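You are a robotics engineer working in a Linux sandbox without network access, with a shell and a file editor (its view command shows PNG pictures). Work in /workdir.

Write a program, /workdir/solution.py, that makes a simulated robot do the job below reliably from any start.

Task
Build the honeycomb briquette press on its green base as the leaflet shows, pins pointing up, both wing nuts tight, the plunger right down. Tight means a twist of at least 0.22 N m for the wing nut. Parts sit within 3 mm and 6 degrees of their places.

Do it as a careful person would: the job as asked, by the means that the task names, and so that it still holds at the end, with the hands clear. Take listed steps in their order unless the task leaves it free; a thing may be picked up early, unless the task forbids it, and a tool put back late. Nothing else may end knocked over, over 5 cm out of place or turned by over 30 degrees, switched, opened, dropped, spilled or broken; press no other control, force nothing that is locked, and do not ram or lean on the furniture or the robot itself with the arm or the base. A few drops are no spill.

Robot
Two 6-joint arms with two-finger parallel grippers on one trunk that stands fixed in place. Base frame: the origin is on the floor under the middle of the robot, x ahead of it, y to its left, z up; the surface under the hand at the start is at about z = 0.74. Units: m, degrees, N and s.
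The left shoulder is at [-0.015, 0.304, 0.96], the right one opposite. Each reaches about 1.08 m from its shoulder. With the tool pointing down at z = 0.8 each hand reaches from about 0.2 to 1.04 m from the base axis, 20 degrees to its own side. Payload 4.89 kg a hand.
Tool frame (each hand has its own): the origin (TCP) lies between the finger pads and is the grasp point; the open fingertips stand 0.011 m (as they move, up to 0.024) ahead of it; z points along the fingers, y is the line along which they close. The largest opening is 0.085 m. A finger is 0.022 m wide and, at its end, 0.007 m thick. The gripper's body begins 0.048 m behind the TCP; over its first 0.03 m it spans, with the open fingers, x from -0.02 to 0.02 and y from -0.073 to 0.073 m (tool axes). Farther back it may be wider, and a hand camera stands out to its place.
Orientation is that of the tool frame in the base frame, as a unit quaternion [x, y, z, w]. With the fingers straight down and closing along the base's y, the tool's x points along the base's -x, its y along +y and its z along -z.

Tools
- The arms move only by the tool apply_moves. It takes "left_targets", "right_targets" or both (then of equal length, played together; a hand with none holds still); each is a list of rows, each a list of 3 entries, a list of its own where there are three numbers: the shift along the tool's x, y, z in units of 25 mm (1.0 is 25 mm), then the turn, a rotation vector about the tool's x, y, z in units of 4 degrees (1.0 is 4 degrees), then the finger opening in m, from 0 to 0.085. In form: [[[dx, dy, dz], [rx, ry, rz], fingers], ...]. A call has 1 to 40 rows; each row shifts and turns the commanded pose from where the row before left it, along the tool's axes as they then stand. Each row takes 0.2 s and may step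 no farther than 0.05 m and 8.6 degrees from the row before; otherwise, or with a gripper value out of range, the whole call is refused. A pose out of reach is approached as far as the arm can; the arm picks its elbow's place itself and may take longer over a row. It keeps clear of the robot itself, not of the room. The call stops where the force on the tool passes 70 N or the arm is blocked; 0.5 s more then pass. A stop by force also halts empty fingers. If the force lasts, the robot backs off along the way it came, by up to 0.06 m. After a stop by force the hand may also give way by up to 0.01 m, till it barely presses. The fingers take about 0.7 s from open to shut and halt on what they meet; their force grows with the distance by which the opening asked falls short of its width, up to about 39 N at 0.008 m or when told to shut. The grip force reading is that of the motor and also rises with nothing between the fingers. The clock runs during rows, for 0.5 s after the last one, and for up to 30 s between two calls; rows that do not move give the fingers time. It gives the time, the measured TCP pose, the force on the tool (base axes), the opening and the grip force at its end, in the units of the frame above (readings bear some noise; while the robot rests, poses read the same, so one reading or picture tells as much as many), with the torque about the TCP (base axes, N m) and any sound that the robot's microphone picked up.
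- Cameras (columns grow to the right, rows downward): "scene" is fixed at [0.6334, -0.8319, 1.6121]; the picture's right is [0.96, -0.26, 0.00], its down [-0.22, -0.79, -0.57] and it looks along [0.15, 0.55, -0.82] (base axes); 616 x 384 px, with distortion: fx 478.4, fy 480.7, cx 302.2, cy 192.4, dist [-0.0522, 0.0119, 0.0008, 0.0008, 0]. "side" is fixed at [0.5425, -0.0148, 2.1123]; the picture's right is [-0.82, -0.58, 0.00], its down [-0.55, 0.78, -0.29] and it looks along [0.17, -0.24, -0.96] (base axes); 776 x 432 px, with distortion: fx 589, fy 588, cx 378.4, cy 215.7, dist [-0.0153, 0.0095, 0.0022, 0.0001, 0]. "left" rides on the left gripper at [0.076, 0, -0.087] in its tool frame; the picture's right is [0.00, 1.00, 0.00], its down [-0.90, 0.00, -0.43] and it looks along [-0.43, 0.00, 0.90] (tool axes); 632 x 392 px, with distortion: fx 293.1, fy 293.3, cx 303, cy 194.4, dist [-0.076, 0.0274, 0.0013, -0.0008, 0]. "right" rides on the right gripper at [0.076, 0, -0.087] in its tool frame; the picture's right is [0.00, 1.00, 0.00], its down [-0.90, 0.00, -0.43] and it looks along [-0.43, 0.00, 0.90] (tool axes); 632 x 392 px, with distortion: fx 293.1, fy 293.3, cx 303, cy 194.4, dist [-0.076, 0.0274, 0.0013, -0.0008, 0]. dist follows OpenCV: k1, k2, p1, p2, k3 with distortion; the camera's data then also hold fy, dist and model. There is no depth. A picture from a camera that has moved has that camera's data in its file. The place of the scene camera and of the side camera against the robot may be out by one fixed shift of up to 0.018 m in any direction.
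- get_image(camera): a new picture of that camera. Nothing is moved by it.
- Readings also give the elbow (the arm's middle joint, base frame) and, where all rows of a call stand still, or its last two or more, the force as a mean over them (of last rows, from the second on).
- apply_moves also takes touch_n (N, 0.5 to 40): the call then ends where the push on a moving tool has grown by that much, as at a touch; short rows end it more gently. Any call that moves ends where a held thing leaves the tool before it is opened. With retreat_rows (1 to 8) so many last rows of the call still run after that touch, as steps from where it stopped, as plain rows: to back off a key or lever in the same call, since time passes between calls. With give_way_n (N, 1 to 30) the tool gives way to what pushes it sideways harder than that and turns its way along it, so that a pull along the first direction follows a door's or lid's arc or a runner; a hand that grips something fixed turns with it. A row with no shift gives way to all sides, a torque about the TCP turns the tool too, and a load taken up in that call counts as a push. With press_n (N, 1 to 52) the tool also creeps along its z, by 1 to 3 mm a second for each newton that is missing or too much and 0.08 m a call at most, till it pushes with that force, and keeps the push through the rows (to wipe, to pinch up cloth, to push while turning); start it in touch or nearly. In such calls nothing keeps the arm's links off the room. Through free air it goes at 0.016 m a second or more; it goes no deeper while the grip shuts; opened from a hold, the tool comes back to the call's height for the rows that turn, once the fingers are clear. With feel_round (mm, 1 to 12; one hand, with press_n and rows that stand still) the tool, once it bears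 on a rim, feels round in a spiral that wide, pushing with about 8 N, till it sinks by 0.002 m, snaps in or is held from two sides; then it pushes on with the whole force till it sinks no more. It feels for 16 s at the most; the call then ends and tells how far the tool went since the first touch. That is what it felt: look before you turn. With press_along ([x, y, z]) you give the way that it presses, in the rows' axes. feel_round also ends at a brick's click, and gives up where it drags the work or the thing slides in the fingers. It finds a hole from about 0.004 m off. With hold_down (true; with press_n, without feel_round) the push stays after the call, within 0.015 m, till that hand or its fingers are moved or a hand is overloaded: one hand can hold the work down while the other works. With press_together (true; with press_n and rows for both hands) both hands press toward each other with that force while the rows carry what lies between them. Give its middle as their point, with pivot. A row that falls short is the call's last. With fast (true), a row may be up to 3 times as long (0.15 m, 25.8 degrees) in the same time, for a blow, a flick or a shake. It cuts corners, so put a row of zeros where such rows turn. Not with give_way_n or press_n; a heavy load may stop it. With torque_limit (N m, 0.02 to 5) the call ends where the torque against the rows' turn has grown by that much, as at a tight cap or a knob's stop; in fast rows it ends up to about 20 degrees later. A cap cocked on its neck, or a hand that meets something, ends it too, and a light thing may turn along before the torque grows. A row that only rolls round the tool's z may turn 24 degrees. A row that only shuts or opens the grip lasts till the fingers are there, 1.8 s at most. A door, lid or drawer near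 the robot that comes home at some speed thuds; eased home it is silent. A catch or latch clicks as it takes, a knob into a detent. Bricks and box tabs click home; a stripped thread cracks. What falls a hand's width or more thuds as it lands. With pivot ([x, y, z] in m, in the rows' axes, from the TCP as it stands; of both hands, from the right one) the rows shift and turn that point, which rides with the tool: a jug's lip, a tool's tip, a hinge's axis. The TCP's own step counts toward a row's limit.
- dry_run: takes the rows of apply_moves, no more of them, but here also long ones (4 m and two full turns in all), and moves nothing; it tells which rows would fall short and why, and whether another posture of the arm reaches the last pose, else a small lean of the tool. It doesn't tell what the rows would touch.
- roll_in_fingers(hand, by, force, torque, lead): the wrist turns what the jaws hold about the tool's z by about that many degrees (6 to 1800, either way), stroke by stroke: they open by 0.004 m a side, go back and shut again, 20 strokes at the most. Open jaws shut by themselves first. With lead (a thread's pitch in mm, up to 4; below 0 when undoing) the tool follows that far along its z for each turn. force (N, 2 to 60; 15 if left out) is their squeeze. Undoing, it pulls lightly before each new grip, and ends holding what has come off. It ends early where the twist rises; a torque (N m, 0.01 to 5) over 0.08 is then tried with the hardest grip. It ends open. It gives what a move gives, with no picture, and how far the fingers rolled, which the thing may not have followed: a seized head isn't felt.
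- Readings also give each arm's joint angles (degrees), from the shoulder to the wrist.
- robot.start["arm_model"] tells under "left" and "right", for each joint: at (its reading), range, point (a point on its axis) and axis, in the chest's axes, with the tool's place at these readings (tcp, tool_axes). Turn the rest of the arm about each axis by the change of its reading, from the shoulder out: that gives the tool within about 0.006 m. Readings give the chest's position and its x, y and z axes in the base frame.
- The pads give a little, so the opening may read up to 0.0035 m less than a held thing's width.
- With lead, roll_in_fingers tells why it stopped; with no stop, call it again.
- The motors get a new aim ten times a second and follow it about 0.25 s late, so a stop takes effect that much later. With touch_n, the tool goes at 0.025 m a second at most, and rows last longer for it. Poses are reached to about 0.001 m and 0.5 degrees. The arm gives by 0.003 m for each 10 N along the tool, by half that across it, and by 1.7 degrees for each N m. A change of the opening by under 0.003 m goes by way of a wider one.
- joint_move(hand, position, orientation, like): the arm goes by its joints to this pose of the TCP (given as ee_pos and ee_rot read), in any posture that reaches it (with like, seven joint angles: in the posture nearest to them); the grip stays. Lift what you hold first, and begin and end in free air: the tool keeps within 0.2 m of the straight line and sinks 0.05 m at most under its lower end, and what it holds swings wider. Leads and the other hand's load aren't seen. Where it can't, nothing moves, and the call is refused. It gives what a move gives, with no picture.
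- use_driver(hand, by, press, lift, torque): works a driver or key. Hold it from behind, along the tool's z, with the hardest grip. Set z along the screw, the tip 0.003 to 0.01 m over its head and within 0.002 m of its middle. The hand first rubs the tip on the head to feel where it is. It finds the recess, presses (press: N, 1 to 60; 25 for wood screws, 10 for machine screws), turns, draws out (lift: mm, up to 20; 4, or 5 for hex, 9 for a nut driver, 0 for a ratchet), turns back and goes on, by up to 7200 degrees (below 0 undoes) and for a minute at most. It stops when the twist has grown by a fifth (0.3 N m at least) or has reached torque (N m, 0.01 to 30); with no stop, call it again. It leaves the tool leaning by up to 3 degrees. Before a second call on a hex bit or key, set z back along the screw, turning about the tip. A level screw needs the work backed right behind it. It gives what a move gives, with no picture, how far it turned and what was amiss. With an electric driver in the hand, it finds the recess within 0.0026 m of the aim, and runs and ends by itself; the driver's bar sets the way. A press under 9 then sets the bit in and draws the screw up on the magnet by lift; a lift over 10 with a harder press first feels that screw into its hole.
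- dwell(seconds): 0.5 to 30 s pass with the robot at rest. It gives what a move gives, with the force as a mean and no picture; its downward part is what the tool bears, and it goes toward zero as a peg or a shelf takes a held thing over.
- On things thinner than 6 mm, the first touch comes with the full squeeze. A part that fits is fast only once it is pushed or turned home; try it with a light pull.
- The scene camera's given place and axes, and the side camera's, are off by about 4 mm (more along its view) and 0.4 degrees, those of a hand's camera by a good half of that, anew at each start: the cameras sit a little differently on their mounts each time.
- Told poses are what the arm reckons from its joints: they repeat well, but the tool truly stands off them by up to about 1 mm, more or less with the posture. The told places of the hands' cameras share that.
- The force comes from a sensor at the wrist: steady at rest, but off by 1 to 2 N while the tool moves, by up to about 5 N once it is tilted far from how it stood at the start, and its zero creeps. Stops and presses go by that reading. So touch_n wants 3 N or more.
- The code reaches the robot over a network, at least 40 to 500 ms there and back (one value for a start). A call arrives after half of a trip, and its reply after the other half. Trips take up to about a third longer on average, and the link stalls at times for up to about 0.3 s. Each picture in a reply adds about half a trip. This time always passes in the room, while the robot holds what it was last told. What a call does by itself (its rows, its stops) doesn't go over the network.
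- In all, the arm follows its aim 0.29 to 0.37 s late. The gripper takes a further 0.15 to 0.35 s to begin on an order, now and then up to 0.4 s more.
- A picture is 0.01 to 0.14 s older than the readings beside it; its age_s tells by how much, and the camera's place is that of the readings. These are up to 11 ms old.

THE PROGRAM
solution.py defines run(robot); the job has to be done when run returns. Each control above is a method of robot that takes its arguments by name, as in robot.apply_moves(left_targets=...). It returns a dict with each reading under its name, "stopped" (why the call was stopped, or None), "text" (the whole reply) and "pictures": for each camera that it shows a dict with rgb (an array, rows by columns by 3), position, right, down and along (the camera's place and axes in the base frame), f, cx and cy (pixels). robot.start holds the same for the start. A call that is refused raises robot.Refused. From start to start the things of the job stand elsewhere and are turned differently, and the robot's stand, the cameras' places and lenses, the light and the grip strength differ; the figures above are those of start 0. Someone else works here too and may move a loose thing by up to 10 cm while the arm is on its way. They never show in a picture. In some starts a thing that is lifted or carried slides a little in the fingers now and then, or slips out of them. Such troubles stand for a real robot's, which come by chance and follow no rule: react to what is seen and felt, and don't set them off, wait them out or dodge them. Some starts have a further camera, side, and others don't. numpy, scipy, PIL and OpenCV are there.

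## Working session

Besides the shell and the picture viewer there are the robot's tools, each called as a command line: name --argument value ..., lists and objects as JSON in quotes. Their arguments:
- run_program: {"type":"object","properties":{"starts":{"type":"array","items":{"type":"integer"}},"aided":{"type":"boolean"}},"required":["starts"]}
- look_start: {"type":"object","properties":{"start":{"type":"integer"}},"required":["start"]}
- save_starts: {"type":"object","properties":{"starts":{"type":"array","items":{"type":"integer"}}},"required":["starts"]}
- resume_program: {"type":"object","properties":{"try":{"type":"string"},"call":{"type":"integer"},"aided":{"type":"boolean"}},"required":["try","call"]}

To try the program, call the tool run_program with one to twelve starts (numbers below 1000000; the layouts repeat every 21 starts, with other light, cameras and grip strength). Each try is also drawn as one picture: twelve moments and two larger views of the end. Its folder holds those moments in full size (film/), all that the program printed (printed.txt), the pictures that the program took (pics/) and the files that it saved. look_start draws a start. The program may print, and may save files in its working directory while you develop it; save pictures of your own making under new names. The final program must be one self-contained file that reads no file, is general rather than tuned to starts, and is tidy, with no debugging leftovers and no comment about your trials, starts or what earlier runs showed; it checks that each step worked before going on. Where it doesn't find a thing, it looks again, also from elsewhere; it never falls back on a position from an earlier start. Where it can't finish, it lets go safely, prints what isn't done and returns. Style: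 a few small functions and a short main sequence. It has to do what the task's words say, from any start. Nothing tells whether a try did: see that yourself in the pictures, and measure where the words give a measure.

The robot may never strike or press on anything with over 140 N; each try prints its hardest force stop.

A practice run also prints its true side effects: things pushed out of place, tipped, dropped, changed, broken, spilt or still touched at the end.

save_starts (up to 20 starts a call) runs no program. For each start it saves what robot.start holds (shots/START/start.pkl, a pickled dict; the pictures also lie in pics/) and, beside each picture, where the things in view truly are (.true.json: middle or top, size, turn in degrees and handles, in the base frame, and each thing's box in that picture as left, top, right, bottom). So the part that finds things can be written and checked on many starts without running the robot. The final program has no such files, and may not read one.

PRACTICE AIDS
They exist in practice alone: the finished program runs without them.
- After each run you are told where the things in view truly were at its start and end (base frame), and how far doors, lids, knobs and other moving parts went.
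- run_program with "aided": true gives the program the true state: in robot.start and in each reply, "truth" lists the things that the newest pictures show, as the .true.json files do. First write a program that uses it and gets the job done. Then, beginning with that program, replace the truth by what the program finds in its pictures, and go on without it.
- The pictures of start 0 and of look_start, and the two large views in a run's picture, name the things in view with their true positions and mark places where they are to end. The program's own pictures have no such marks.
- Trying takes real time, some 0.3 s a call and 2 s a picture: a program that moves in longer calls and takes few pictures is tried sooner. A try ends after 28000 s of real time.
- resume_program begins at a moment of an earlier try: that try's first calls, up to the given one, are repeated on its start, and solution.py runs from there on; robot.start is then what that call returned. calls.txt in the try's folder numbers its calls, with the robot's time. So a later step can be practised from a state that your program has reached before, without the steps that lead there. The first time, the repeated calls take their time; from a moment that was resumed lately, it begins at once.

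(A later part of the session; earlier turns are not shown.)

```bash
cd /workdir; cat runs/004_start0/printed.txt | cut -c1-400
```

```text
go [ 0.81 -0.37  0.95] -> [ 0.81 -0.37  0.95] ang err 0.00 t 3.0 F [-0.2, 0.0, -0.5] w 0.0851 q [-6.5, 37.6, 0.0, 67.9, 105.5, 90.0, -6.5] None []
cmd [0. 0. 0.] meas [-0.1  0.   0. ] diff [-0.1  0.   0. ] [0.0, 1.0, 0.0, 0.001] [-6.5, 37.6, 0.0, 67.9, 105.5, 90.0, -6.5] 4.0
cmd [0. 0. 0.] meas [-0.1  0.   0. ] diff [-0.1  0.   0. ] [0.0, 1.0, 0.0, 0.0] [-6.5, 37.6, 0.0, 67.9, 105.5, 90.0, -6.5] 5.0
cmd [0. 0. 0.] meas [-0.1  0.   0. ] diff [-0.1  0.   0. ] [0.0, 1.0, 0.0, 0.0] [-6.5, 37.6, 0.0, 67.9, 105.5, 90.0, -6.5] 6.0
y ramp
cmd [0.   0.25 0.  ] meas [-0.1  0.   0. ] diff [-0.1  -0.25  0.  ] [0.0, 1.0, 0.0, 0.001] [-6.5, 37.6, 0.0, 67.9, 105.5, 90.0, -6.5] 7.0
cmd [0.  0.5 0. ] meas [-0.1  0.   0. ] diff [-0.1 -0.5  0. ] [0.0, 1.0, 0.0, 0.0] [-6.5, 37.6, 0.0, 67.9, 105.5, 90.0, -6.5] 8.1
cmd [0.   0.75 0.  ] meas [-0.1  0.   0. ] diff [-0.1  -0.75  0.  ] [0.0, 1.0, 0.0, 0.0] [-6.5, 37.6, 0.0, 67.9, 105.5, 90.0, -6.5] 9.1
cmd [0. 1. 0.] meas [0.2 0.8 0. ] diff [ 0.2 -0.2  0. ] [0.0, 1.0, 0.0, 0.0] [-6.4, 37.6, 0.0, 67.8, 105.5, 90.0, -6.4] 10.1
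cmd [0.   1.25 0.  ] meas [0.2 0.7 0. ] diff [ 0.2  -0.55  0.  ] [0.0, 1.0, 0.0, 0.0] [-6.4, 37.6, 0.0, 67.8, 105.5, 90.0, -6.4] 11.1
cmd [0.  1.5 0. ] meas [0.2 0.7 0. ] diff [ 0.2 -0.8  0. ] [0.0, 1.0, 0.0, 0.001] [-6.4, 37.6, 0.0, 67.8, 105.5, 90.0, -6.4] 12.1
cmd [0.   1.75 0.  ] meas [0.2 0.7 0. ] diff [ 0.2  -1.05  0.  ] [0.0, 1.0, 0.0, 0.001] [-6.4, 37.6, 0.0, 67.8, 105.5, 90.0, -6.4] 13.2
cmd [0. 2. 0.] meas [0.2 0.7 0. ] diff [ 0.2 -1.3  0. ] [0.0, 1.0, 0.0, 0.0] [-6.4, 37.6, 0.0, 67.8, 105.5, 90.0, -6.4] 14.2
cmd [0.   2.25 0.  ] meas [ 0.5  1.8 -0.1] diff [ 0.5  -0.45 -0.1 ] [0.0, 1.0, 0.0, 0.0] [-6.4, 37.7, 0.0, 67.7, 105.5, 90.0, -6.4] 15.2
cmd [0.  2.5 0. ] meas [ 0.4  1.8 -0.1] diff [ 0.4 -0.7 -0.1] [0.0, 1.0, 0.0, 0.0] [-6.4, 37.7, 0.0, 67.7, 105.5, 90.0, -6.4] 16.2
cmd [0.   2.75 0.  ] meas [ 0.4  1.8 -0.1] diff [ 0.4  -0.95 -0.1 ] [0.0, 1.0, 0.0, 0.0] [-6.4, 37.7, 0.0, 67.7, 105.5, 90.0, -6.4] 17.2
cmd [0. 3. 0.] meas [ 0.4  1.8 -0.1] diff [ 0.4 -1.2 -0.1] [0.0, 1.0, 0.0, 0.0] [-6.4, 37.7, 0.0, 67.7, 105.5, 90.0, -6.4] 18.2
cmd [0.   3.25 0.  ] meas [ 0.4  1.8 -0.1] diff [ 0.4  -1.45 -0.1 ] [0.0, 1.0, 0.0, 0.0] [-6.4, 37.7, 0.0, 67.7, 105.5, 90.0, -6.4] 19.2
cmd [0.  3.5 0. ] meas [ 0.6  2.7 -0.1] diff [ 0.6 -0.8 -0.1] [0.0, 1.0, 0.0, 0.0] [-6.3, 37.7, 0.0, 67.7, 105.4, 90.0, -6.3] 20.3
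back
cmd [0.   3.25 0.  ] meas [ 0.6  2.7 -0.1] diff [ 0.6  -0.55 -0.1 ] [0.0, 1.0, 0.0, 0.001] [-6.3, 37.7, 0.0, 67.7, 105.4, 90.0, -6.3] 21.3
cmd [0. 3. 0.] meas [0.4 1.9 0. ] diff [ 0.4 -1.1  0. ] [0.0, 1.0, 0.0, 0.001] [-6.4, 37.7, 0.0, 67.7, 105.5, 90.0, -6.4] 22.3
cmd [0.   2.75 0.  ] meas [0.4 1.9 0. ] diff [ 0.4  -0.85  0.  ] [0.0, 1.0, 0.0, 0.0] [-6.4, 37.7, 0.0, 67.7, 105.5, 90.0, -6.4] 23.3
cmd [0.  2.5 0. ] meas [0.4 1.9 0. ] diff [ 0.4 -0.6  0. ] [0.0, 1.0, 0.0, 0.0] [-6.4, 37.7, 0.0, 67.7, 105.5, 90.0, -6.4] 24.3
cmd [0.   2.25 0.  ] meas [0.4 1.9 0. ] diff [ 0.4  -0.35  0.  ] [0.0, 1.0, 0.0, 0.0] [-6.4, 37.7, 0.0, 67.7, 105.5, 90.0, -6.4] 25.4
cmd [0. 2. 0.] meas [0.4 1.9 0. ] diff [ 0.4 -0.1  0. ] [0.0, 1.0, 0.0, 0.0] [-6.4, 37.7, 0.0, 67.7, 105.5, 90.0, -6.4] 26.4
cmd [0.   1.75 0.  ] meas [0.4 1.9 0. ] diff [0.4  0.15 0.  ] [0.0, 1.0, 0.0, 0.0] [-6.4, 37.7, 0.0, 67.7, 105.5, 90.0, -6.4] 27.4
cmd [0.  1.5 0. ] meas [ 0.3  0.9 -0.1] diff [ 0.3 -0.6 -0.1] [0.0, 1.0, 0.0, 0.001] [-6.4, 37.6, 0.0, 67.8, 105.5, 90.0, -6.4] 28.4
cmd [0.   1.25 0.  ] meas [ 0.3  0.9 -0.2] diff [ 0.3  -0.35 -0.2 ] [0.0, 1.0, 0.0, 0.0] [-6.4, 37.6, 0.0, 67.8, 105.5, 90.0, -6.4] 29.4
cmd [0. 1. 0.] meas [ 0.3  0.9 -0.2] diff [ 0.3 -0.1 -0.2] [0.0, 1.0, 0.0, 0.0] [-6.4, 37.6, 0.0, 67.8, 105.5, 90.0, -6.4] 30.4
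cmd [0.   0.75 0.  ] meas [ 0.3  0.9 -0.2] diff [ 0.3   0.15 -0.2 ] [0.0, 1.0, 0.0, 0.0] [-6.4, 37.6, 0.0, 67.8, 105.5, 90.0, -6.4] 31.4
cmd [0.  0.5 0. ] meas [ 0.3  0.9 -0.2] diff [ 0.3  0.4 -0.2] [0.0, 1.0, 0.0, 0.0] [-6.4, 37.6, 0.0, 67.8, 105.5, 90.0, -6.4] 32.5
cmd [0.   0.25 0.  ] meas [-0.1 -0.1 -0.3] diff [-0.1  -0.35 -0.3 ] [0.0, 1.0, 0.0, 0.001] [-6.5, 37.6, 0.0, 67.9, 105.5, 90.0, -6.5] 33.5
cmd [0. 0. 0.] meas [-0.1  0.  -0.4] diff [-0.1  0.  -0.4] [0.0, 1.0, 0.0, 0.0] [-6.5, 37.6, 0.0, 67.9, 105.5, 90.0, -6.5] 34.5
x ramp
cmd [0.25 0.   0.  ] meas [-0.1  0.  -0.4] diff [-0.35  0.   -0.4 ] [0.0, 1.0, 0.0, 0.0] [-6.5, 37.6, 0.0, 67.9, 105.5, 90.0, -6.5] 35.5
cmd [0.5 0.  0. ] meas [ 0.8 -0.3 -0.2] diff [ 0.3 -0.3 -0.2] [0.0, 1.0, 0.0, 0.0] [-6.5, 37.7, 0.0, 67.7, 105.4, 90.0, -6.5] 36.5
cmd [0.75 0.   0.  ] meas [ 0.8 -0.3 -0.2] diff [ 0.05 -0.3  -0.2 ] [0.0, 1.0, 0.0, 0.001] [-6.5, 37.7, 0.0, 67.7, 105.4, 90.0, -6.5] 37.5
cmd [1. 0. 0.] meas [ 0.8 -0.3 -0.2] diff [-0.2 -0.3 -0.2] [0.0, 1.0, 0.0, 0.001] [-6.5, 37.7, 0.0, 67.7, 105.4, 90.0, -6.5] 38.6
cmd [1.25 0.   0.  ] meas [ 0.8 -0.3 -0.2] diff [-0.45 -0.3  -0.2 ] [0.0, 1.0, 0.0, 0.0] [-6.5, 37.7, 0.0, 67.7, 105.4, 90.0, -6.5] 39.6
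cmd [1.5 0.  0. ] meas [ 0.8 -0.3 -0.2] diff [-0.7 -0.3 -0.2] [0.0, 1.0, 0.0, 0.001] [-6.5, 37.7, 0.0, 67.7, 105.4, 90.0, -6.5] 40.6
cmd [1.75 0.   0.  ] meas [ 1.8 -0.7 -0.1] diff [ 0.05 -0.7  -0.1 ] [0.0, 1.0, 0.0, 0.0] [-6.5, 37.8, 0.0, 67.5, 105.3, 90.0, -6.5] 41.6
cmd [2. 0. 0.] meas [ 1.8 -0.6  0. ] diff [-0.2 -0.6  0. ] [0.0, 1.0, 0.0, 0.001] [-6.5, 37.8, 0.0, 67.5, 105.4, 90.0, -6.5] 42.6
cmd [2.25 0.   0.  ] meas [ 1.8 -0.6 -0.1] diff [-0.45 -0.6  -0.1 ] [0.0, 1.0, 0.0, 0.001] [-6.5, 37.8, 0.0, 67.5, 105.4, 90.0, -6.5] 43.6
cmd [2.5 0.  0. ] meas [ 1.8 -0.6  0. ] diff [-0.7 -0.6  0. ] [0.0, 1.0, 0.0, 0.001] [-6.5, 37.8, 0.0, 67.5, 105.3, 90.0, -6.5] 44.6
cmd [2.75 0.   0.  ] meas [2.8 0.  0.1] diff [0.05 0.   0.1 ] [0.0, 1.0, 0.0, 0.0] [-6.5, 38.0, 0.0, 67.2, 105.2, 90.0, -6.5] 45.7
cmd [3. 0. 0.] meas [ 2.7 -0.1  0.2] diff [-0.3 -0.1  0.2] [0.0, 1.0, 0.0, 0.001] [-6.5, 38.0, 0.0, 67.2, 105.2, 90.0, -6.5] 46.7
cmd [3.25 0.   0.  ] meas [ 2.7 -0.1  0.1] diff [-0.55 -0.1   0.1 ] [0.0, 1.0, 0.0, 0.001] [-6.5, 38.0, 0.0, 67.2, 105.2, 90.0, -6.5] 47.7
cmd [3.5 0.  0. ] meas [ 2.7 -0.1  0.1] diff [-0.8 -0.1  0.1] [0.0, 1.0, 0.0, 0.0] [-6.5, 38.0, 0.0, 67.2, 105.2, 90.0, -6.5] 48.7
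back
cmd [3.25 0.   0.  ] meas [ 2.7 -0.1  0.1] diff [-0.55 -0.1   0.1 ] [0.0, 1.0, 0.0, 0.001] [-6.5, 38.0, 0.0, 67.2, 105.2, 90.0, -6.5] 49.8
cmd [3. 0. 0.] meas [ 2.7 -0.1  0.1] diff [-0.3 -0.1  0.1] [0.0, 1.0, 0.0, 0.001] [-6.5, 38.0, 0.0, 67.2, 105.2, 90.0, -6.5] 50.8
cmd [2.75 0.   0.  ] meas [ 2.8 -0.1  0.1] diff [ 0.05 -0.1   0.1 ] [0.0, 1.0, 0.0, 0.001] [-6.5, 38.0, 0.0, 67.2, 105.2, 90.0, -6.5] 51.8
cmd [2.5 0.  0. ] meas [ 2.7 -0.1  0.1] diff [ 0.2 -0.1  0.1] [0.0, 1.0, 0.0, 0.001] [-6.5, 38.0, 0.0, 67.2, 105.2, 90.0, -6.5] 52.8
cmd [2.25 0.   0.  ] meas [ 2.8 -0.1  0.2] diff [ 0.55 -0.1   0.2 ] [0.0, 1.0, 0.0, 0.001] [-6.5, 38.0, 0.0, 67.2, 105.2, 90.0, -6.5] 53.8
cmd [2. 0. 0.] meas [1.7 0.3 0.2] diff [-0.3  0.3  0.2] [0.0, 1.0, 0.0, 0.001] [-6.5, 37.8, 0.0, 67.4, 105.3, 90.0, -6.5] 54.8
cmd [1.75 0.   0.  ] meas [1.8 0.2 0.2] diff [0.05 0.2  0.2 ] [0.0, 1.0, 0.0, 0.0] [-6.5, 37.8, 0.0, 67.4, 105.3, 90.0, -6.5] 55.9
cmd [1.5 0.  0. ] meas [1.8 0.2 0.2] diff [0.3 0.2 0.2] [0.0, 1.0, 0.0, 0.0] [-6.5, 37.8, 0.0, 67.4, 105.3, 90.0, -6.5] 56.9
cmd [1.25 0.   0.  ] meas [1.8 0.2 0.2] diff [0.55 0.2  0.2 ] [0.0, 1.0, 0.0, 0.0] [-6.5, 37.8, 0.0, 67.4, 105.3, 90.0, -6.5] 57.9
cmd [1. 0. 0.] meas [1.8 0.2 0.2] diff [0.8 0.2 0.2] [0.0, 1.0, 0.0, 0.0] [-6.5, 37.8, 0.0, 67.4, 105.3, 90.0, -6.5] 58.9
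cmd [0.75 0.   0.  ] meas [ 0.5 -0.3  0.2] diff [-0.25 -0.3   0.2 ] [0.0, 1.0, 0.0, 0.001] [-6.5, 37.6, 0.0, 67.7, 105.4, 90.0, -6.5] 59.9
cmd [0.5 0.  0. ] meas [ 0.6 -0.3  0.2] diff [ 0.1 -0.3  0.2] [0.0, 1.0, 0.0, 0.0] [-6.5, 37.7, 0.0, 67.7, 105.4, 90.0, -6.5] 60.9
cmd [0.25 0.   0.  ] meas [ 0.5 -0.2  0.2] diff [ 0.25 -0.2   0.2 ] [0.0, 1.0, 0.0, 0.0] [-6.5, 37.7, 0.0, 67.7, 105.4, 90.0, -6.5] 61.9
cmd [0. 0. 0.] meas [ 0.5 -0.3  0.2] diff [ 0.5 -0.3  0.2] [0.0, 1.0, 0.0, 0.0] [-6.5, 37.7, 0.0, 67.7, 105.4, 90.0, -6.5] 63.0
z ramp
cmd [ 0.    0.   -0.25] meas [ 0.5 -0.3  0.2] diff [ 0.5  -0.3   0.45] [0.0, 1.0, 0.0, 0.0] [-6.5, 37.7, 0.0, 67.7, 105.4, 90.0, -6.5] 64.0
cmd [ 0.   0.  -0.5] meas [ 0.5 -0.3  0.2] diff [ 0.5 -0.3  0.7] [0.0, 1.0, 0.0, 0.0] [-6.5, 37.7, 0.0, 67.7, 105.4, 90.0, -6.5] 65.0
cmd [ 0.    0.   -0.75] meas [ 0.5 -0.3  0.2] diff [ 0.5  -0.3   0.95] [0.0, 1.0, 0.0, 0.0] [-6.5, 37.7, 0.0, 67.7, 105.4, 90.0, -6.5] 66.0
cmd [ 0.  0. -1.] meas [ 0.6 -0.5 -0.9] diff [ 0.6 -0.5  0.1] [0.0, 1.0, 0.0, 0.0] [-6.5, 37.7, 0.0, 67.8, 105.6, 90.0, -6.5] 67.0
cmd [ 0.    0.   -1.25] meas [ 0.6 -0.5 -0.9] diff [ 0.6  -0.5   0.35] [0.0, 1.0, 0.0, 0.0] [-6.5, 37.7, 0.0, 67.8, 105.6, 90.0, -6.5] 68.0
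cmd [ 0.   0.  -1.5] meas [ 0.6 -0.5 -0.9] diff [ 0.6 -0.5  0.6] [0.0, 1.0, 0.0, 0.0] [-6.5, 37.7, 0.0, 67.8, 105.6, 90.0, -6.5] 69.1
cmd [ 0.    0.   -1.75] meas [ 0.6 -0.5 -0.9] diff [ 0.6  -0.5   0.85] [0.0, 1.0, 0.0, 0.0] [-6.5, 37.7, 0.0, 67.8, 105.6, 90.0, -6.5] 70.1
cmd [ 0.  0. -2.] meas [ 0.6 -0.5 -0.9] diff [ 0.6 -0.5  1.1] [0.0, 1.0, 0.0, 0.0] [-6.5, 37.7, 0.0, 67.8, 105.6, 90.0, -6.5] 71.1
cmd [ 0.    0.   -2.25] meas [ 0.5 -0.2 -2. ] diff [ 0.5  -0.2   0.25] [0.0, 1.0, 0.0, 0.0] [-6.5, 37.7, 0.0, 67.9, 105.7, 90.0, -6.5] 72.1
cmd [ 0.   0.  -2.5] meas [ 0.5 -0.2 -2. ] diff [ 0.5 -0.2  0.5] [0.0, 1.0, 0.0, 0.0] [-6.5, 37.7, 0.0, 67.9, 105.7, 90.0, -6.5] 73.1
big
cmd [  0.    0.  -32.5] meas [  0.5  -0.3 -31.7] diff [ 0.5 -0.3  0.8] [0.0, 1.0, 0.0, 0.0] [-6.5, 39.0, 0.0, 70.2, 109.3, 90.0, -6.5] 74.1
cmd [  0.    0.  -32.5] meas [  0.   -0.4 -31.8] diff [ 0.  -0.4  0.7] [0.0, 1.0, 0.0, 0.001] [-6.5, 38.9, 0.0, 70.4, 109.4, 90.0, -6.5] 75.2
cmd [ 0.   0.  -2.5] meas [-0.1 -0.5 -2.2] diff [-0.1 -0.5  0.3] [0.0, 1.0, 0.0, 0.001] [-6.5, 37.7, 0.0, 68.1, 105.8, 90.0, -6.5] 76.2
cmd [ 0.   0.  -2.5] meas [ 0.  -0.5 -2. ] diff [ 0.  -0.5  0.5] [0.0, 1.0, 0.0, 0.0] [-6.5, 37.7, 0.0, 68.1, 105.8, 90.0, -6.5] 78.2
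cmd [  0.    0.  -32.5] meas [  0.4  -0.4 -31.7] diff [ 0.4 -0.4  0.8] [0.0, 1.0, 0.0, 0.0] [-6.5, 39.0, 0.0, 70.3, 109.4, 90.0, -6.5] 79.2
cmd [  0.    0.  -32.5] meas [  0.3  -0.4 -31.9] diff [ 0.3 -0.4  0.6] [0.0, 1.0, 0.0, 0.001] [-6.5, 39.0, 0.0, 70.4, 109.4, 90.0, -6.5] 80.2
cmd [ 0.   0.  -2.5] meas [ 0.  -0.5 -2.2] diff [ 0.  -0.5  0.3] [0.0, 1.0, 0.0, 0.001] [-6.5, 37.7, 0.0, 68.1, 105.8, 90.0, -6.5] 81.2
cmd [ 0.   0.  -2.5] meas [ 0.1 -0.5 -2.1] diff [ 0.1 -0.5  0.4] [0.0, 1.0, 0.0, 0.0] [-6.5, 37.7, 0.0, 68.0, 105.7, 90.0, -6.5] 83.2
cmd [  0.    0.  -32.5] meas [  0.2  -0.5 -31.6] diff [ 0.2 -0.5  0.9] [0.0, 1.0, 0.0, 0.0] [-6.5, 39.0, 0.0, 70.3, 109.3, 90.0, -6.5] 84.2
cmd [  0.    0.  -32.5] meas [  0.1  -0.5 -31.6] diff [ 0.1 -0.5  0.9] [0.0, 1.0, 0.0, 0.001] [-6.5, 39.0, 0.0, 70.3, 109.4, 90.0, -6.5] 85.3
cmd [ 0.   0.  -2.5] meas [ 0.2 -0.3 -2. ] diff [ 0.2 -0.3  0.5] [0.0, 1.0, 0.0, 0.001] [-6.5, 37.7, 0.0, 68.0, 105.8, 90.0, -6.5] 86.3
cmd [ 0.   0.  -2.5] meas [ 0.3 -0.2 -1.9] diff [ 0.3 -0.2  0.6] [0.0, 1.0, 0.0, 0.0] [-6.5, 37.7, 0.0, 68.0, 105.7, 90.0, -6.5] 88.3
cmd [  0.    0.  -32.5] meas [  0.6  -0.4 -31.3] diff [ 0.6 -0.4  1.2] [0.0, 1.0, 0.0, 0.0] [-6.5, 39.0, 0.0, 70.2, 109.3, 90.0, -6.5] 89.3
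cmd [  0.    0.  -32.5] meas [  0.5  -0.4 -31.5] diff [ 0.5 -0.4  1. ] [0.0, 1.0, 0.0, 0.001] [-6.5, 39.0, 0.0, 70.3, 109.4, 90.0, -6.5] 90.3
cmd [ 0.   0.  -2.5] meas [ 0.2 -0.3 -2.2] diff [ 0.2 -0.3  0.3] [0.0, 1.0, 0.0, 0.001] [-6.5, 37.7, 0.0, 68.0, 105.7, 90.0, -6.5] 91.3
cmd [ 0.   0.  -2.5] meas [ 0.3 -0.3 -2. ] diff [ 0.3 -0.3  0.5] [0.0, 1.0, 0.0, 0.0] [-6.5, 37.7, 0.0, 67.9, 105.7, 90.0, -6.5] 93.3
touch
cmd [  0.    0.  -22.5] meas [  0.3  -0.4 -21.8] diff [ 0.3 -0.4  0.7] [0.0, 1.0, 0.0, 0.0] [-6.5, 38.6, 0.0, 69.5, 108.1, 90.0, -6.5] 95.0
cmd [ 0.   0.  -2.5] meas [ 0.5 -0.2 -2.1] diff [ 0.5 -0.2  0.4] [0.0, 1.0, 0.0, 0.001] [-6.5, 37.7, 0.0, 67.9, 105.7, 90.0, -6.5] 96.6
cmd [  0.    0.  -22.5] meas [  0.1  -0.4 -22.1] diff [ 0.1 -0.4  0.4] [0.0, 1.0, 0.0, 0.0] [-6.5, 38.5, 0.0, 69.7, 108.2, 90.0, -6.5] 98.2
cmd [ 0.   0.  -2.5] meas [ 0.2 -0.2 -1.4] diff [ 0.2 -0.2  1.1] [0.0, 1.0, 0.0, 0.001] [-6.5, 37.6, 0.0, 68.0, 105.7, 90.0, -6.5] 99.8
cmd [  0.    0.  -22.5] meas [  0.2  -0.3 -21.7] diff [ 0.2 -0.3  0.8] [0.0, 1.0, 0.0, 0.0] [-6.5, 38.5, 0.0, 69.6, 108.1, 90.0, -6.5] 101.4
cmd [ 0.   0.  -2.5] meas [ 0.2 -0.4 -1.3] diff [ 0.2 -0.4  1.2] [0.0, 1.0, 0.0, 0.001] [-6.5, 37.7, 0.0, 68.0, 105.7, 90.0, -6.5] 103.0
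dwell
[0.8079, -0.3708, 0.9491] [-0.3, -0.1, -0.1] [0.01, -0.05, 0.0]
[0.8079, -0.3708, 0.9491] [-0.2, -0.4, 0.0] [0.05, -0.04, -0.01]
[0.8079, -0.3708, 0.9491] [-0.3, -0.2, -0.2] [0.02, -0.06, -0.01]
{'stopped': None, 'text': 'right hand would fall short: row 1 (row 1: joint 3 at its end (1 is at the shoulder); short by 0.105 m and 0.0 degrees; no clear posture reaches the last pose from here)', 'right hand would fall short': 'row 1 (row 1: joint 3 at its end (1 is at the shoulder); short by 0.105 m and 0.0 degrees; no clear posture reaches the last pose from here)', 'pictures': {}}
['Refused', 'start']
```

```bash
cd /workdir; cat > vis0.py <<'E'
import numpy as np, cv2, pickle
from scipy.spatial.transform import Rotation as Rot
from scipy.optimize import least_squares
from scipy.ndimage import map_coordinates
np.set_printoptions(precision=4,suppress=True,linewidth=170)
class View:
    def __init__(s,f,cal=np.zeros(6)):
        d=pickle.load(open(f,'rb')); s.pic=p=d['pic']; s.rgb=p['rgb']; s.tp=d['p']; s.name=f
        s.R0=Rot.from_matrix(np.array([p['right'],p['down'],p['along']]).T).as_matrix(); s.c0=np.array(p['position'])
        s.K=np.array([[p['f'],0,p['cx']],[0,p['fy'],p['cy']],[0,0,1.]]); s.D=np.array(p['dist'],float)
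        s.img=cv2.GaussianBlur(s.rgb.astype(np.float32),(0,0),0.6); s.set(cal)
    def set(s,cal):
        s.c=s.c0+s.R0@cal[:3]; s.R=s.R0@Rot.from_rotvec(cal[3:]).as_matrix()
    def proj(s,P):
        q=(np.asarray(P)-s.c)@s.R; x=q[...,0]/q[...,2]; y=q[...,1]/q[...,2]; r=x*x+y*y
        k1,k2,p1,p2,_=s.D; g=1+k1*r+k2*r*r
        return np.stack([s.K[0,0]*(x*g+2*p1*x*y+p2*(r+2*x*x))+s.K[0,2],s.K[1,1]*(y*g+p1*(r+2*y*y)+2*p2*x*y)+s.K[1,2]],-1)
    def back(s,uv,z):
        n=cv2.undistortPoints(np.array(uv,float).reshape(-1,1,2),s.K,s.D).reshape(-1,2)
        d=np.c_[n,np.ones(len(n))]@s.R.T
        return s.c+d*((z-s.c[2])/d[:,2])[:,None]
def circle(c,r,n=24,a0=0,a1=360):
    a=np.radians(np.linspace(a0,a1,n,endpoint=False)); o=np.c_[np.cos(a),np.sin(a),0*a]
    return np.array(c)+r*o, np.c_[-o[:,1],o[:,0],0*a]
def seg(a,b,n=10):
    a=np.array(a,float);b=np.array(b,float); t=np.linspace(0,1,n)[:,None]
    return a+t*(b-a), np.tile((b-a)/np.linalg.norm(b-a),(n,1))
def cat(L): return np.vstack([l[0] for l in L]),np.vstack([l[1] for l in L])
def pose(m,x,y,z,yaw):
    R=Rot.from_euler('z',yaw,degrees=True).as_matrix(); return m[0]@R.T+[x,y,z],m[1]@R.T
def edges(v,m,rng):
    uv=v.proj(m[0]); t=v.proj(m[0]+1e-4*m[1])-uv; t/=np.linalg.norm(t,axis=1)[:,None]; n=np.c_[t[:,1],-t[:,0]]
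    s=np.arange(-rng-1,rng+1.01,0.25); P=uv[:,None]+n[:,None]*s[None,:,None]
    prof=np.stack([map_coordinates(v.img[...,c],[P[...,1],P[...,0]],order=3,mode='nearest') for c in range(3)],-1)
    g=np.linalg.norm(prof[:,4:]-prof[:,:-4],axis=2); s=s[2:-2]
    k=np.clip((g*np.exp(-0.5*(s/rng/1.2)**2)).argmax(1),1,len(s)-2); i=np.arange(len(k))
    for _ in range(3): k=np.clip(k+np.argmax(np.c_[g[i,k-1],g[i,k],g[i,k+1]],1)-1,1,len(s)-2)
    d=0.5*(g[i,k-1]-g[i,k+1])/np.minimum(g[i,k-1]-2*g[i,k]+g[i,k+1],-1e-6)
    h,w=v.rgb.shape[:2]
    ok=(g[i,k]>3)&(abs(d)<1)&(uv[:,0]>3)&(uv[:,0]<w-4)&(uv[:,1]>3)&(uv[:,1]<h-4)
    return uv+n*(s[k]+0.25*d)[:,None],n,ok
def fit(views,model,x0,cal=None,rngs=(5,3,2,1.5),scale=None):
    x=np.array(x0,float)
    def setc(x):
        if cal:
            for v in views: v.set(cal(x))
    mk=lambda x,v: model(x,v)
    for r in rngs:
        setc(x); E=[edges(v,mk(x,v),r) for v in views]
        def res(x):
            setc(x); return np.concatenate([((v.proj(mk(x,v)[0])-e)*n).sum(1)[ok] for v,(e,n,ok) in zip(views,E)])
        o=least_squares(res,x,loss='cauchy',f_scale=max(0.3,r/5),x_scale='jac'); x=o.x
    setc(x); print('median res',np.median(abs(o.fun)),'inl',np.mean(abs(o.fun)<0.6),len(o.fun))
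    return x
def draw(v,P,z=3,box=None):
    im=cv2.resize(v.rgb[:,:,::-1],None,fx=z,fy=z,interpolation=cv2.INTER_CUBIC)
    im=(255*(im/255.)**0.7).astype(np.uint8)
    uv=(v.proj(P)+0.5)*z-0.5
    for u in uv:
        if abs(u).max()<1e4: cv2.circle(im,(int(round(u[0])),int(round(u[1]))),1,(255,0,255),-1)
    lo=np.maximum(uv.min(0)-15*z,0).astype(int); hi=(uv.max(0)+15*z).astype(int)
    return im[lo[1]:hi[1],lo[0]:hi[0]]
def tile(ims,out,cols=3,w=620):
    M=np.zeros(((len(ims)+cols-1)//cols*w,cols*w,3),np.uint8)
    for k,im in enumerate(ims):
        s=w/max(im.shape[:2]); im=cv2.resize(im,None,fx=s,fy=s,interpolation=cv2.INTER_AREA)[:w,:w]
        r,c=divmod(k,cols); M[r*w:r*w+im.shape[0],c*w:c*w+im.shape[1]]=im
    cv2.imwrite(out,M)
def hexh(R,r,n=16): return [circle([0,0,0],r,n)]+[circle([R*np.cos(a),R*np.sin(a),0],r,n) for a in np.radians(np.arange(0,360,60))]
E
cat > m1.py <<'E'
from vis0 import *
V=[View(f'runs/003_start0/cal{y}.pkl') for y in (-135,-90,-45,0,45,90,135)]+[View('runs/003_start0/low45.pkl')]
v=V[4]
for z in (0.76,0.764): print(v.back([[293,155],[293,122],[294,186]],z))
def model(x,v): return pose(cat(hexh(x[4],x[5])),*x[:4])
x=fit(V,model,[0.808,-0.372,0.762,46,0.027,0.0065],rngs=(6,4,3,2))
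print(x)
Rc=Rot.from_matrix(np.array([[0,1,0],[-0.903,0,-0.43],[-0.43,0,0.903]]).T).as_matrix()
def cal(x): return np.r_[Rc.T@[x[6],x[7],0],x[8:11]]
x=fit(V,model,np.r_[x,np.zeros(5)],cal=cal,rngs=(4,3,2,1.5))
print(x, np.degrees(x[8:])); np.save('cal0.npy',cal(x)); np.save('base0.npy',x)
for v in V:
    y=fit([v],lambda y,v: pose(cat(hexh(x[4],x[5])),*y),x[:4],rngs=(1.5,)); print((y-x[:4])*[1e3,1e3,1e3,1])
tile([draw(v,model(x,v)[0],6) for v in V[:6]],'v/t.png')
E
python3 m1.py
```

```text
[[ 0.8131 -0.3748  0.76  ]
 [ 0.7933 -0.3942  0.76  ]
 [ 0.833  -0.3542  0.76  ]]
[[ 0.8122 -0.3756  0.764 ]
 [ 0.7926 -0.3947  0.764 ]
 [ 0.8317 -0.3554  0.764 ]]
median res 0.16858852114133732 inl 0.9654017857142857 896
[ 0.8129 -0.3746  0.7629 45.207   0.028   0.006 ]
median res 0.13752329269166796 inl 0.9988839285714286 896
[ 0.8127 -0.3749  0.7629 42.0912  0.028   0.006   0.0001  0.003  -0.0008 -0.0192  0.0503] [-0.0436 -1.1009  2.8799]
median res 0.07373380500728063 inl 1.0 112
[-0.0333 -0.0833 -0.207   0.0013]
median res 0.10498391706726498 inl 1.0 112
[-0.1044  0.0008 -0.0999 -0.0024]
median res 0.06405609386107514 inl 1.0 112
[ 0.148   0.1193  0.0206 -0.0207]
median res 0.04637524159986425 inl 1.0 112
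[ 0.0439 -0.2133  0.0418  0.0344]
median res 0.06686864918875779 inl 1.0 112
[-0.1831 -0.0802  0.0432 -0.0041]
median res 0.06802068326328549 inl 0.9910714285714286 112
[-0.0373  0.3047  0.0084  0.0481]
median res 0.06634027900983158 inl 1.0 112
[ 0.0612 -0.0535 -0.0943 -0.0072]
median res 0.19290275310935542 inl 1.0 112
[-0.0322 -0.0228  0.0744 -0.0192]
```

View /workdir/v/t.png

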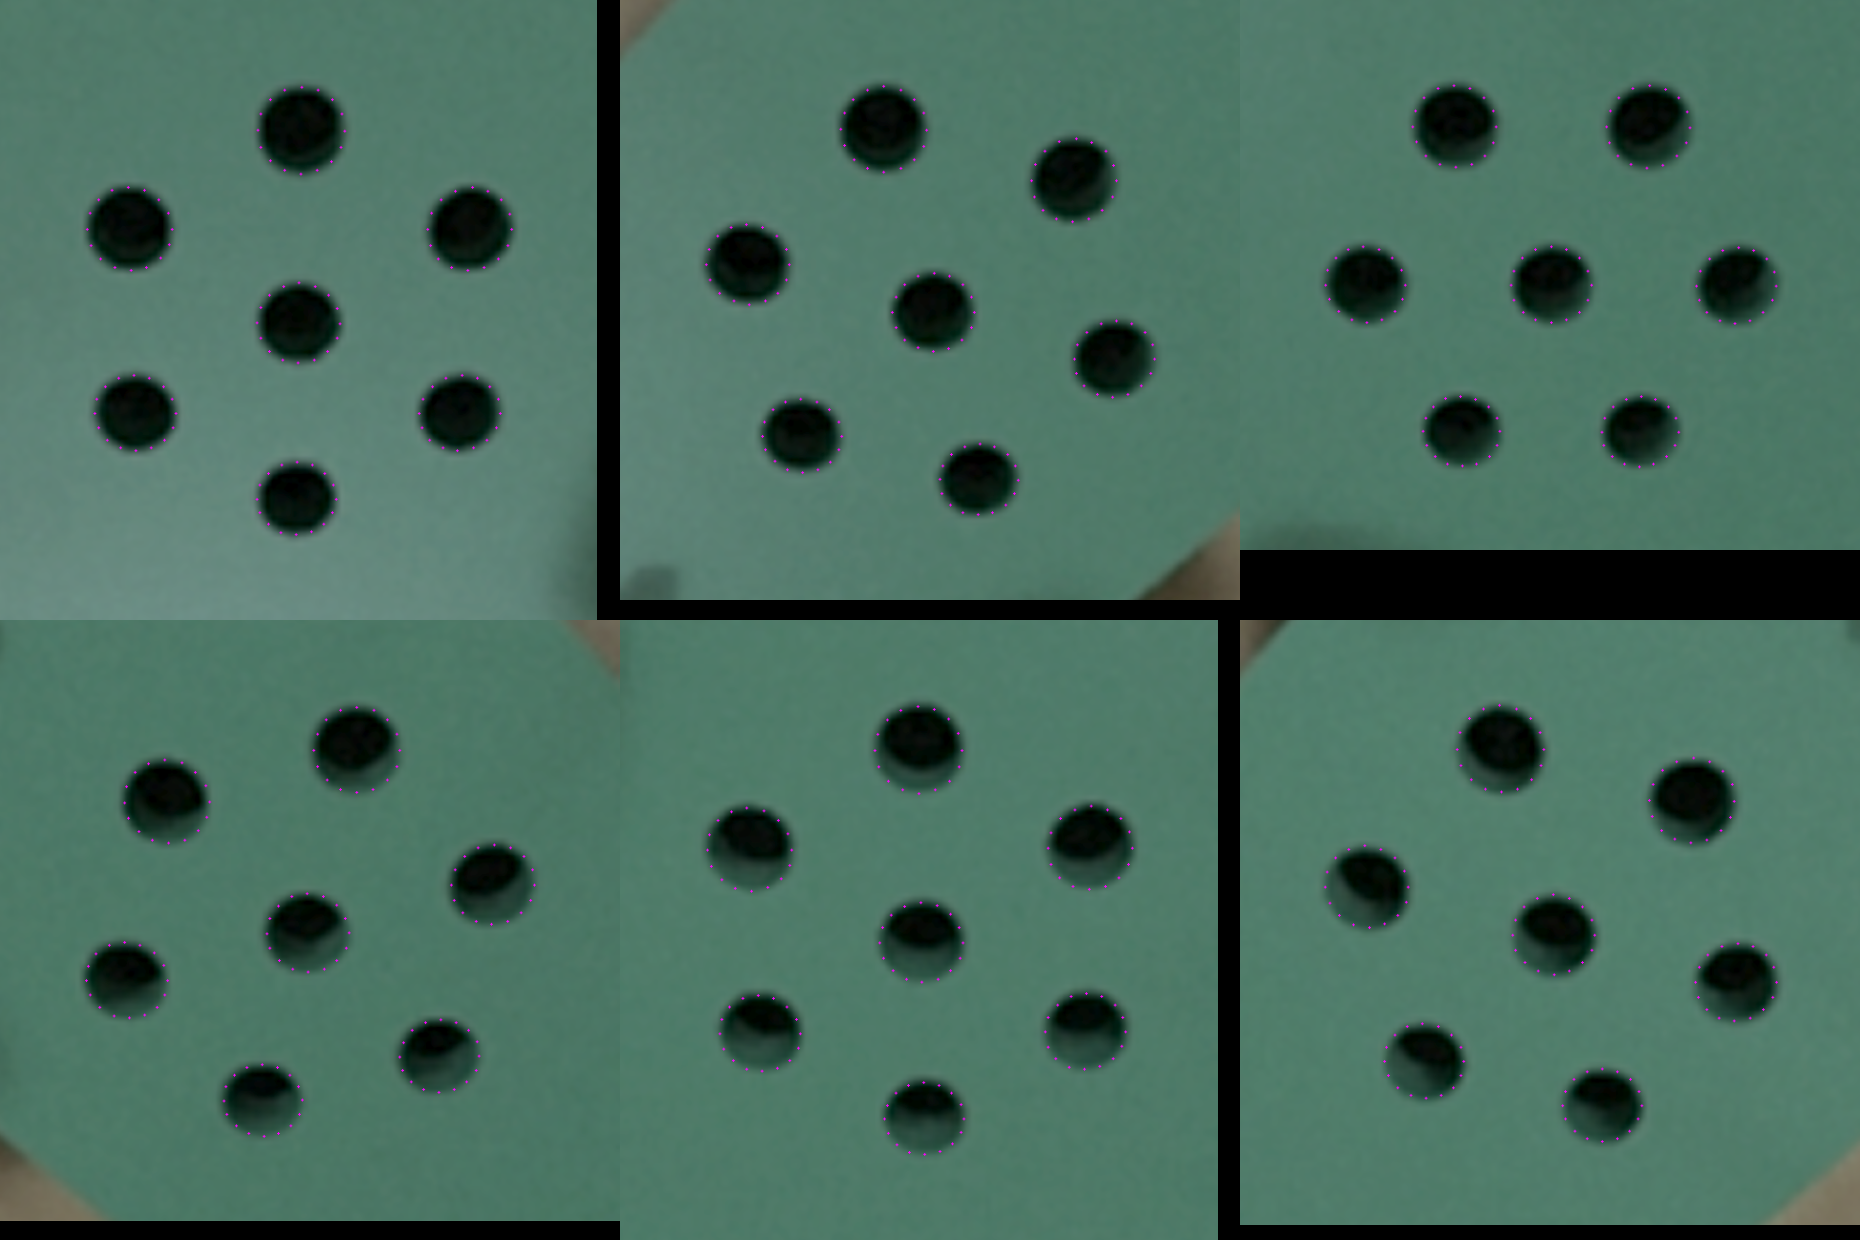

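```bash
cd /workdir; cat > m1.py <<'E'
from vis0 import *
import sys
V=[View(f'runs/003_start0/cal{y}.pkl') for y in (-135,-90,-45,0,45,90,135)]+[View(f'runs/003_start0/{n}.pkl') for n in('low45','pin2','n3','f12')]+[View(f'runs/002_start0/{n}.pkl') for n in('b0','b1','b3','n0')]
for gam in (2.2,1.0):
    for v in V: v.img=cv2.GaussianBlur(((v.rgb/100.)**gam*100).astype(np.float32),(0,0),0.6)
    def model(x,v): return pose(cat(hexh(x[4],x[5])),*x[:4])
    Rc=Rot.from_matrix(np.array([[0,1,0],[-0.903,0,-0.43],[-0.43,0,0.903]]).T).as_matrix()
    def cal(x): return np.r_[Rc.T@[x[6],x[7],x[11]],x[8:11]]
    x=fit(V,model,np.r_[0.8129,-0.3746,0.7629,45.2,0.028,0.0062,np.zeros(6)],cal=cal,rngs=(4,3,2,1.5))
    print(x*[1,1,1,1,1e3,1e3,1e3,1e3,57.3,57.3,57.3,1e3]); np.save('cal0.npy',cal(x)); np.save('base0.npy',x)
for v in V:
    y=fit([v],lambda y,v: pose(cat(hexh(x[4],y[4])),*y[:4]),np.r_[x[:4],x[5]],rngs=(1.5,)); print(v.name[-10:],(y[:4]-x[:4])*[1e3,1e3,1e3,1],y[4]*1e3)
E
python3 m1.py | grep -v median
```

```text
[ 0.8128 -0.3746  0.7649 45.0408 27.9854  6.3296 -0.02   -0.4401  0.0188  0.0752  0.2026 -2.4802]
[ 0.8129 -0.3746  0.7646 44.9945 28.0066  6.0318  0.0871 -0.2859  0.0123  0.0322  0.2195 -2.2518]
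al-135.pkl [ 0.1243 -0.1352  0.0158  0.0087] 5.984735033641292
cal-90.pkl [0.0601 0.0805 0.1981 0.0006] 5.958864074570294
cal-45.pkl [ 0.2481  0.1336  0.2136 -0.0106] 5.996613728434907
0/cal0.pkl [ 0.0874 -0.2356  0.1018  0.0418] 6.034888449212834
/cal45.pkl [-0.0867 -0.0634 -0.0094  0.0029] 6.075850444079745
/cal90.pkl [-0.021   0.1933  0.1595  0.0522] 6.022013925038773
cal135.pkl [ 0.1429 -0.2163  0.0984 -0.009 ] 5.998276743221782
/low45.pkl [ 0.1301  0.3042 -0.22   -0.0108] 6.175535495986503
0/pin2.pkl [ 0.3698  0.0378 -0.7544 -0.0394] 6.126913559847809
rt0/n3.pkl [ 0.1583  0.1397  0.2232 -0.0575] 6.175901255695312
t0/f12.pkl [-0.1973 -0.0875  0.0016  0.0732] 5.660308849709642
rt0/b0.pkl [-0.2648 -0.0063  0.3509  0.0048] 5.763089141038962
rt0/b1.pkl [-0.0084 -0.1162 -0.2732  0.0101] 6.062123800963655
rt0/b3.pkl [-0.1287 -0.1943  0.2686  0.1161] 5.904906977085694
rt0/n0.pkl [-0.0028 -0.0148 -0.2206 -0.0231] 6.157311770325663
```

```bash
cd /workdir; cat > m2.py <<'E'
from vis0 import *
cal=np.load('cal0.npy'); B=np.load('base0.npy')[:4]
def L(r,*ns):
    V=[View(f'runs/00{r}_start0/{n}.pkl',cal) for n in ns]
    for v in V: v.img=cv2.GaussianBlur(((v.rgb/100.)**1.8*100).astype(np.float32),(0,0),0.6)
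    return V
ims=[]
V=L(3,'cal-135','cal-90','cal-45','cal0','cal45','cal90','cal135','low45','pin2')+L(2,'b0','b1','b3','n0')
def m(x,v): return pose(cat([seg([-x[0]+.006,s*x[1],0],[x[0]-.006,s*x[1],0],20) for s in(1,-1)]+[seg([s*x[0],-x[1]+.006,0],[s*x[0],x[1]-.006,0],10) for s in(1,-1)]),*B)
x=fit(V,m,[0.108,0.058]); print('base half',x); ims.append(draw(V[2],m(x,0)[0]))
def m(x,v): return pose(cat([circle([s*x[0],0,x[1]],x[2],16) for s in(1,-1)]),*B)
for h in (0.02,0.024,0.028):
    x=fit(V,m,[0.088,h,0.003],rngs=(4,3,2,1.5)); print('stud',x)
ims.append(draw(V[2],m(x,0)[0]))
ims.append(draw(V[7],m(x,0)[0][16:],10))
# plate
V=L(3,'p1','cal45','c2')+L(2,'b0','b1','p0','c0')
def m(x,v):
    R,r,Rd,e,re,w,tip=x[4:]
    return pose(cat(hexh(R,r)+[circle([0,0,0],Rd,20,a+25,a+155) for a in (0,180)]+[circle([s*e,0,0],re,16) for s in(1,-1)]+[seg([s*.055,t*w,0],[s*.085,t*w,0],8) for s in(1,-1) for t in(1,-1)]+[circle([s*(tip-w),0,0],w,10,-80+90*(1-s),80+90*(1-s)) for s in(1,-1)]),*x[:4])
x=fit(V,m,[0.904,-0.194,0.760,-49,0.028,0.007,0.0515,0.088,0.0048,0.015,0.103]); print('plate',x); ims.append(draw(V[0],m(x,0)[0]));ims.append(draw(V[4],m(x,0)[0]))
# barrel
V=L(3,'r1','r2','pin3','f12')+L(2,'b0','r0','pin0')
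def m(x,v):
    ro,ri,ze,e,re,w,tip=x[4:]
    return pose(cat([circle([0,0,0],ro,48),circle([0,0,0],ri,48)]+[circle([s*e,0,ze],re,16) for s in(1,-1)]+[seg([s*.06,t*w,ze],[s*.085,t*w,ze],8) for s in(1,-1) for t in(1,-1)]+[circle([s*(tip-w),0,ze],w,10,-80+90*(1-s),80+90*(1-s)) for s in(1,-1)]),*x[:4])
x=fit(V,m,[0.568,-0.453,0.810,-41,0.048,0.045,-0.066,0.088,0.0048,0.015,0.103],rngs=(3,2,1.5)); print('barrel',x); ims.append(draw(V[1],m(x,0)[0]));ims.append(draw(V[0],m(x,0)[0]))
# plunger
V=L(3,'pl2','r1','r2','n1','cal0')+L(2,'b3','pl0','r0','b1')
def m(x,v): return pose(cat(hexh(x[4],x[5])+[circle([0,0,0],x[6],40)]),*x[:4])
x=fit(V,m,[0.756,-0.549,0.746,-155,0.028,0.007,0.044],rngs=(3,2,1.5)); print('plunger',x); ims.append(draw(V[0],m(x,0)[0]));ims.append(draw(V[3],m(x,0)[0]))
tile(ims,'v/t.png')
E
python3 m2.py
```

```text
median res 0.17423317017462617 inl 0.9282814614343707 739
base half [0.107 0.057]
median res 0.24817896478648074 inl 0.8451776649746193 394
stud [0.0881 0.0257 0.003 ]
median res 0.24839921094886025 inl 0.8451776649746193 394
stud [0.0881 0.0257 0.003 ]
median res 0.24827522879638392 inl 0.8451776649746193 394
stud [0.0881 0.0257 0.003 ]
median res 0.15908696739688882 inl 0.9115179252479023 1311
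plate [  0.903   -0.1942   0.7625 -49.4838   0.028    0.0067   0.052    0.088    0.0047   0.0161   0.1033]
median res 0.17324014076499894 inl 0.8403041825095057 1052
barrel [  0.5676  -0.4532   0.8126 -40.9184   0.0478   0.0448  -0.0648   0.088    0.0046   0.016    0.1031]
median res 0.19873784930257993 inl 0.809282700421941 1185
plunger [   0.755    -0.5488    0.7494 -154.7739    0.028     0.007     0.044 ]
```

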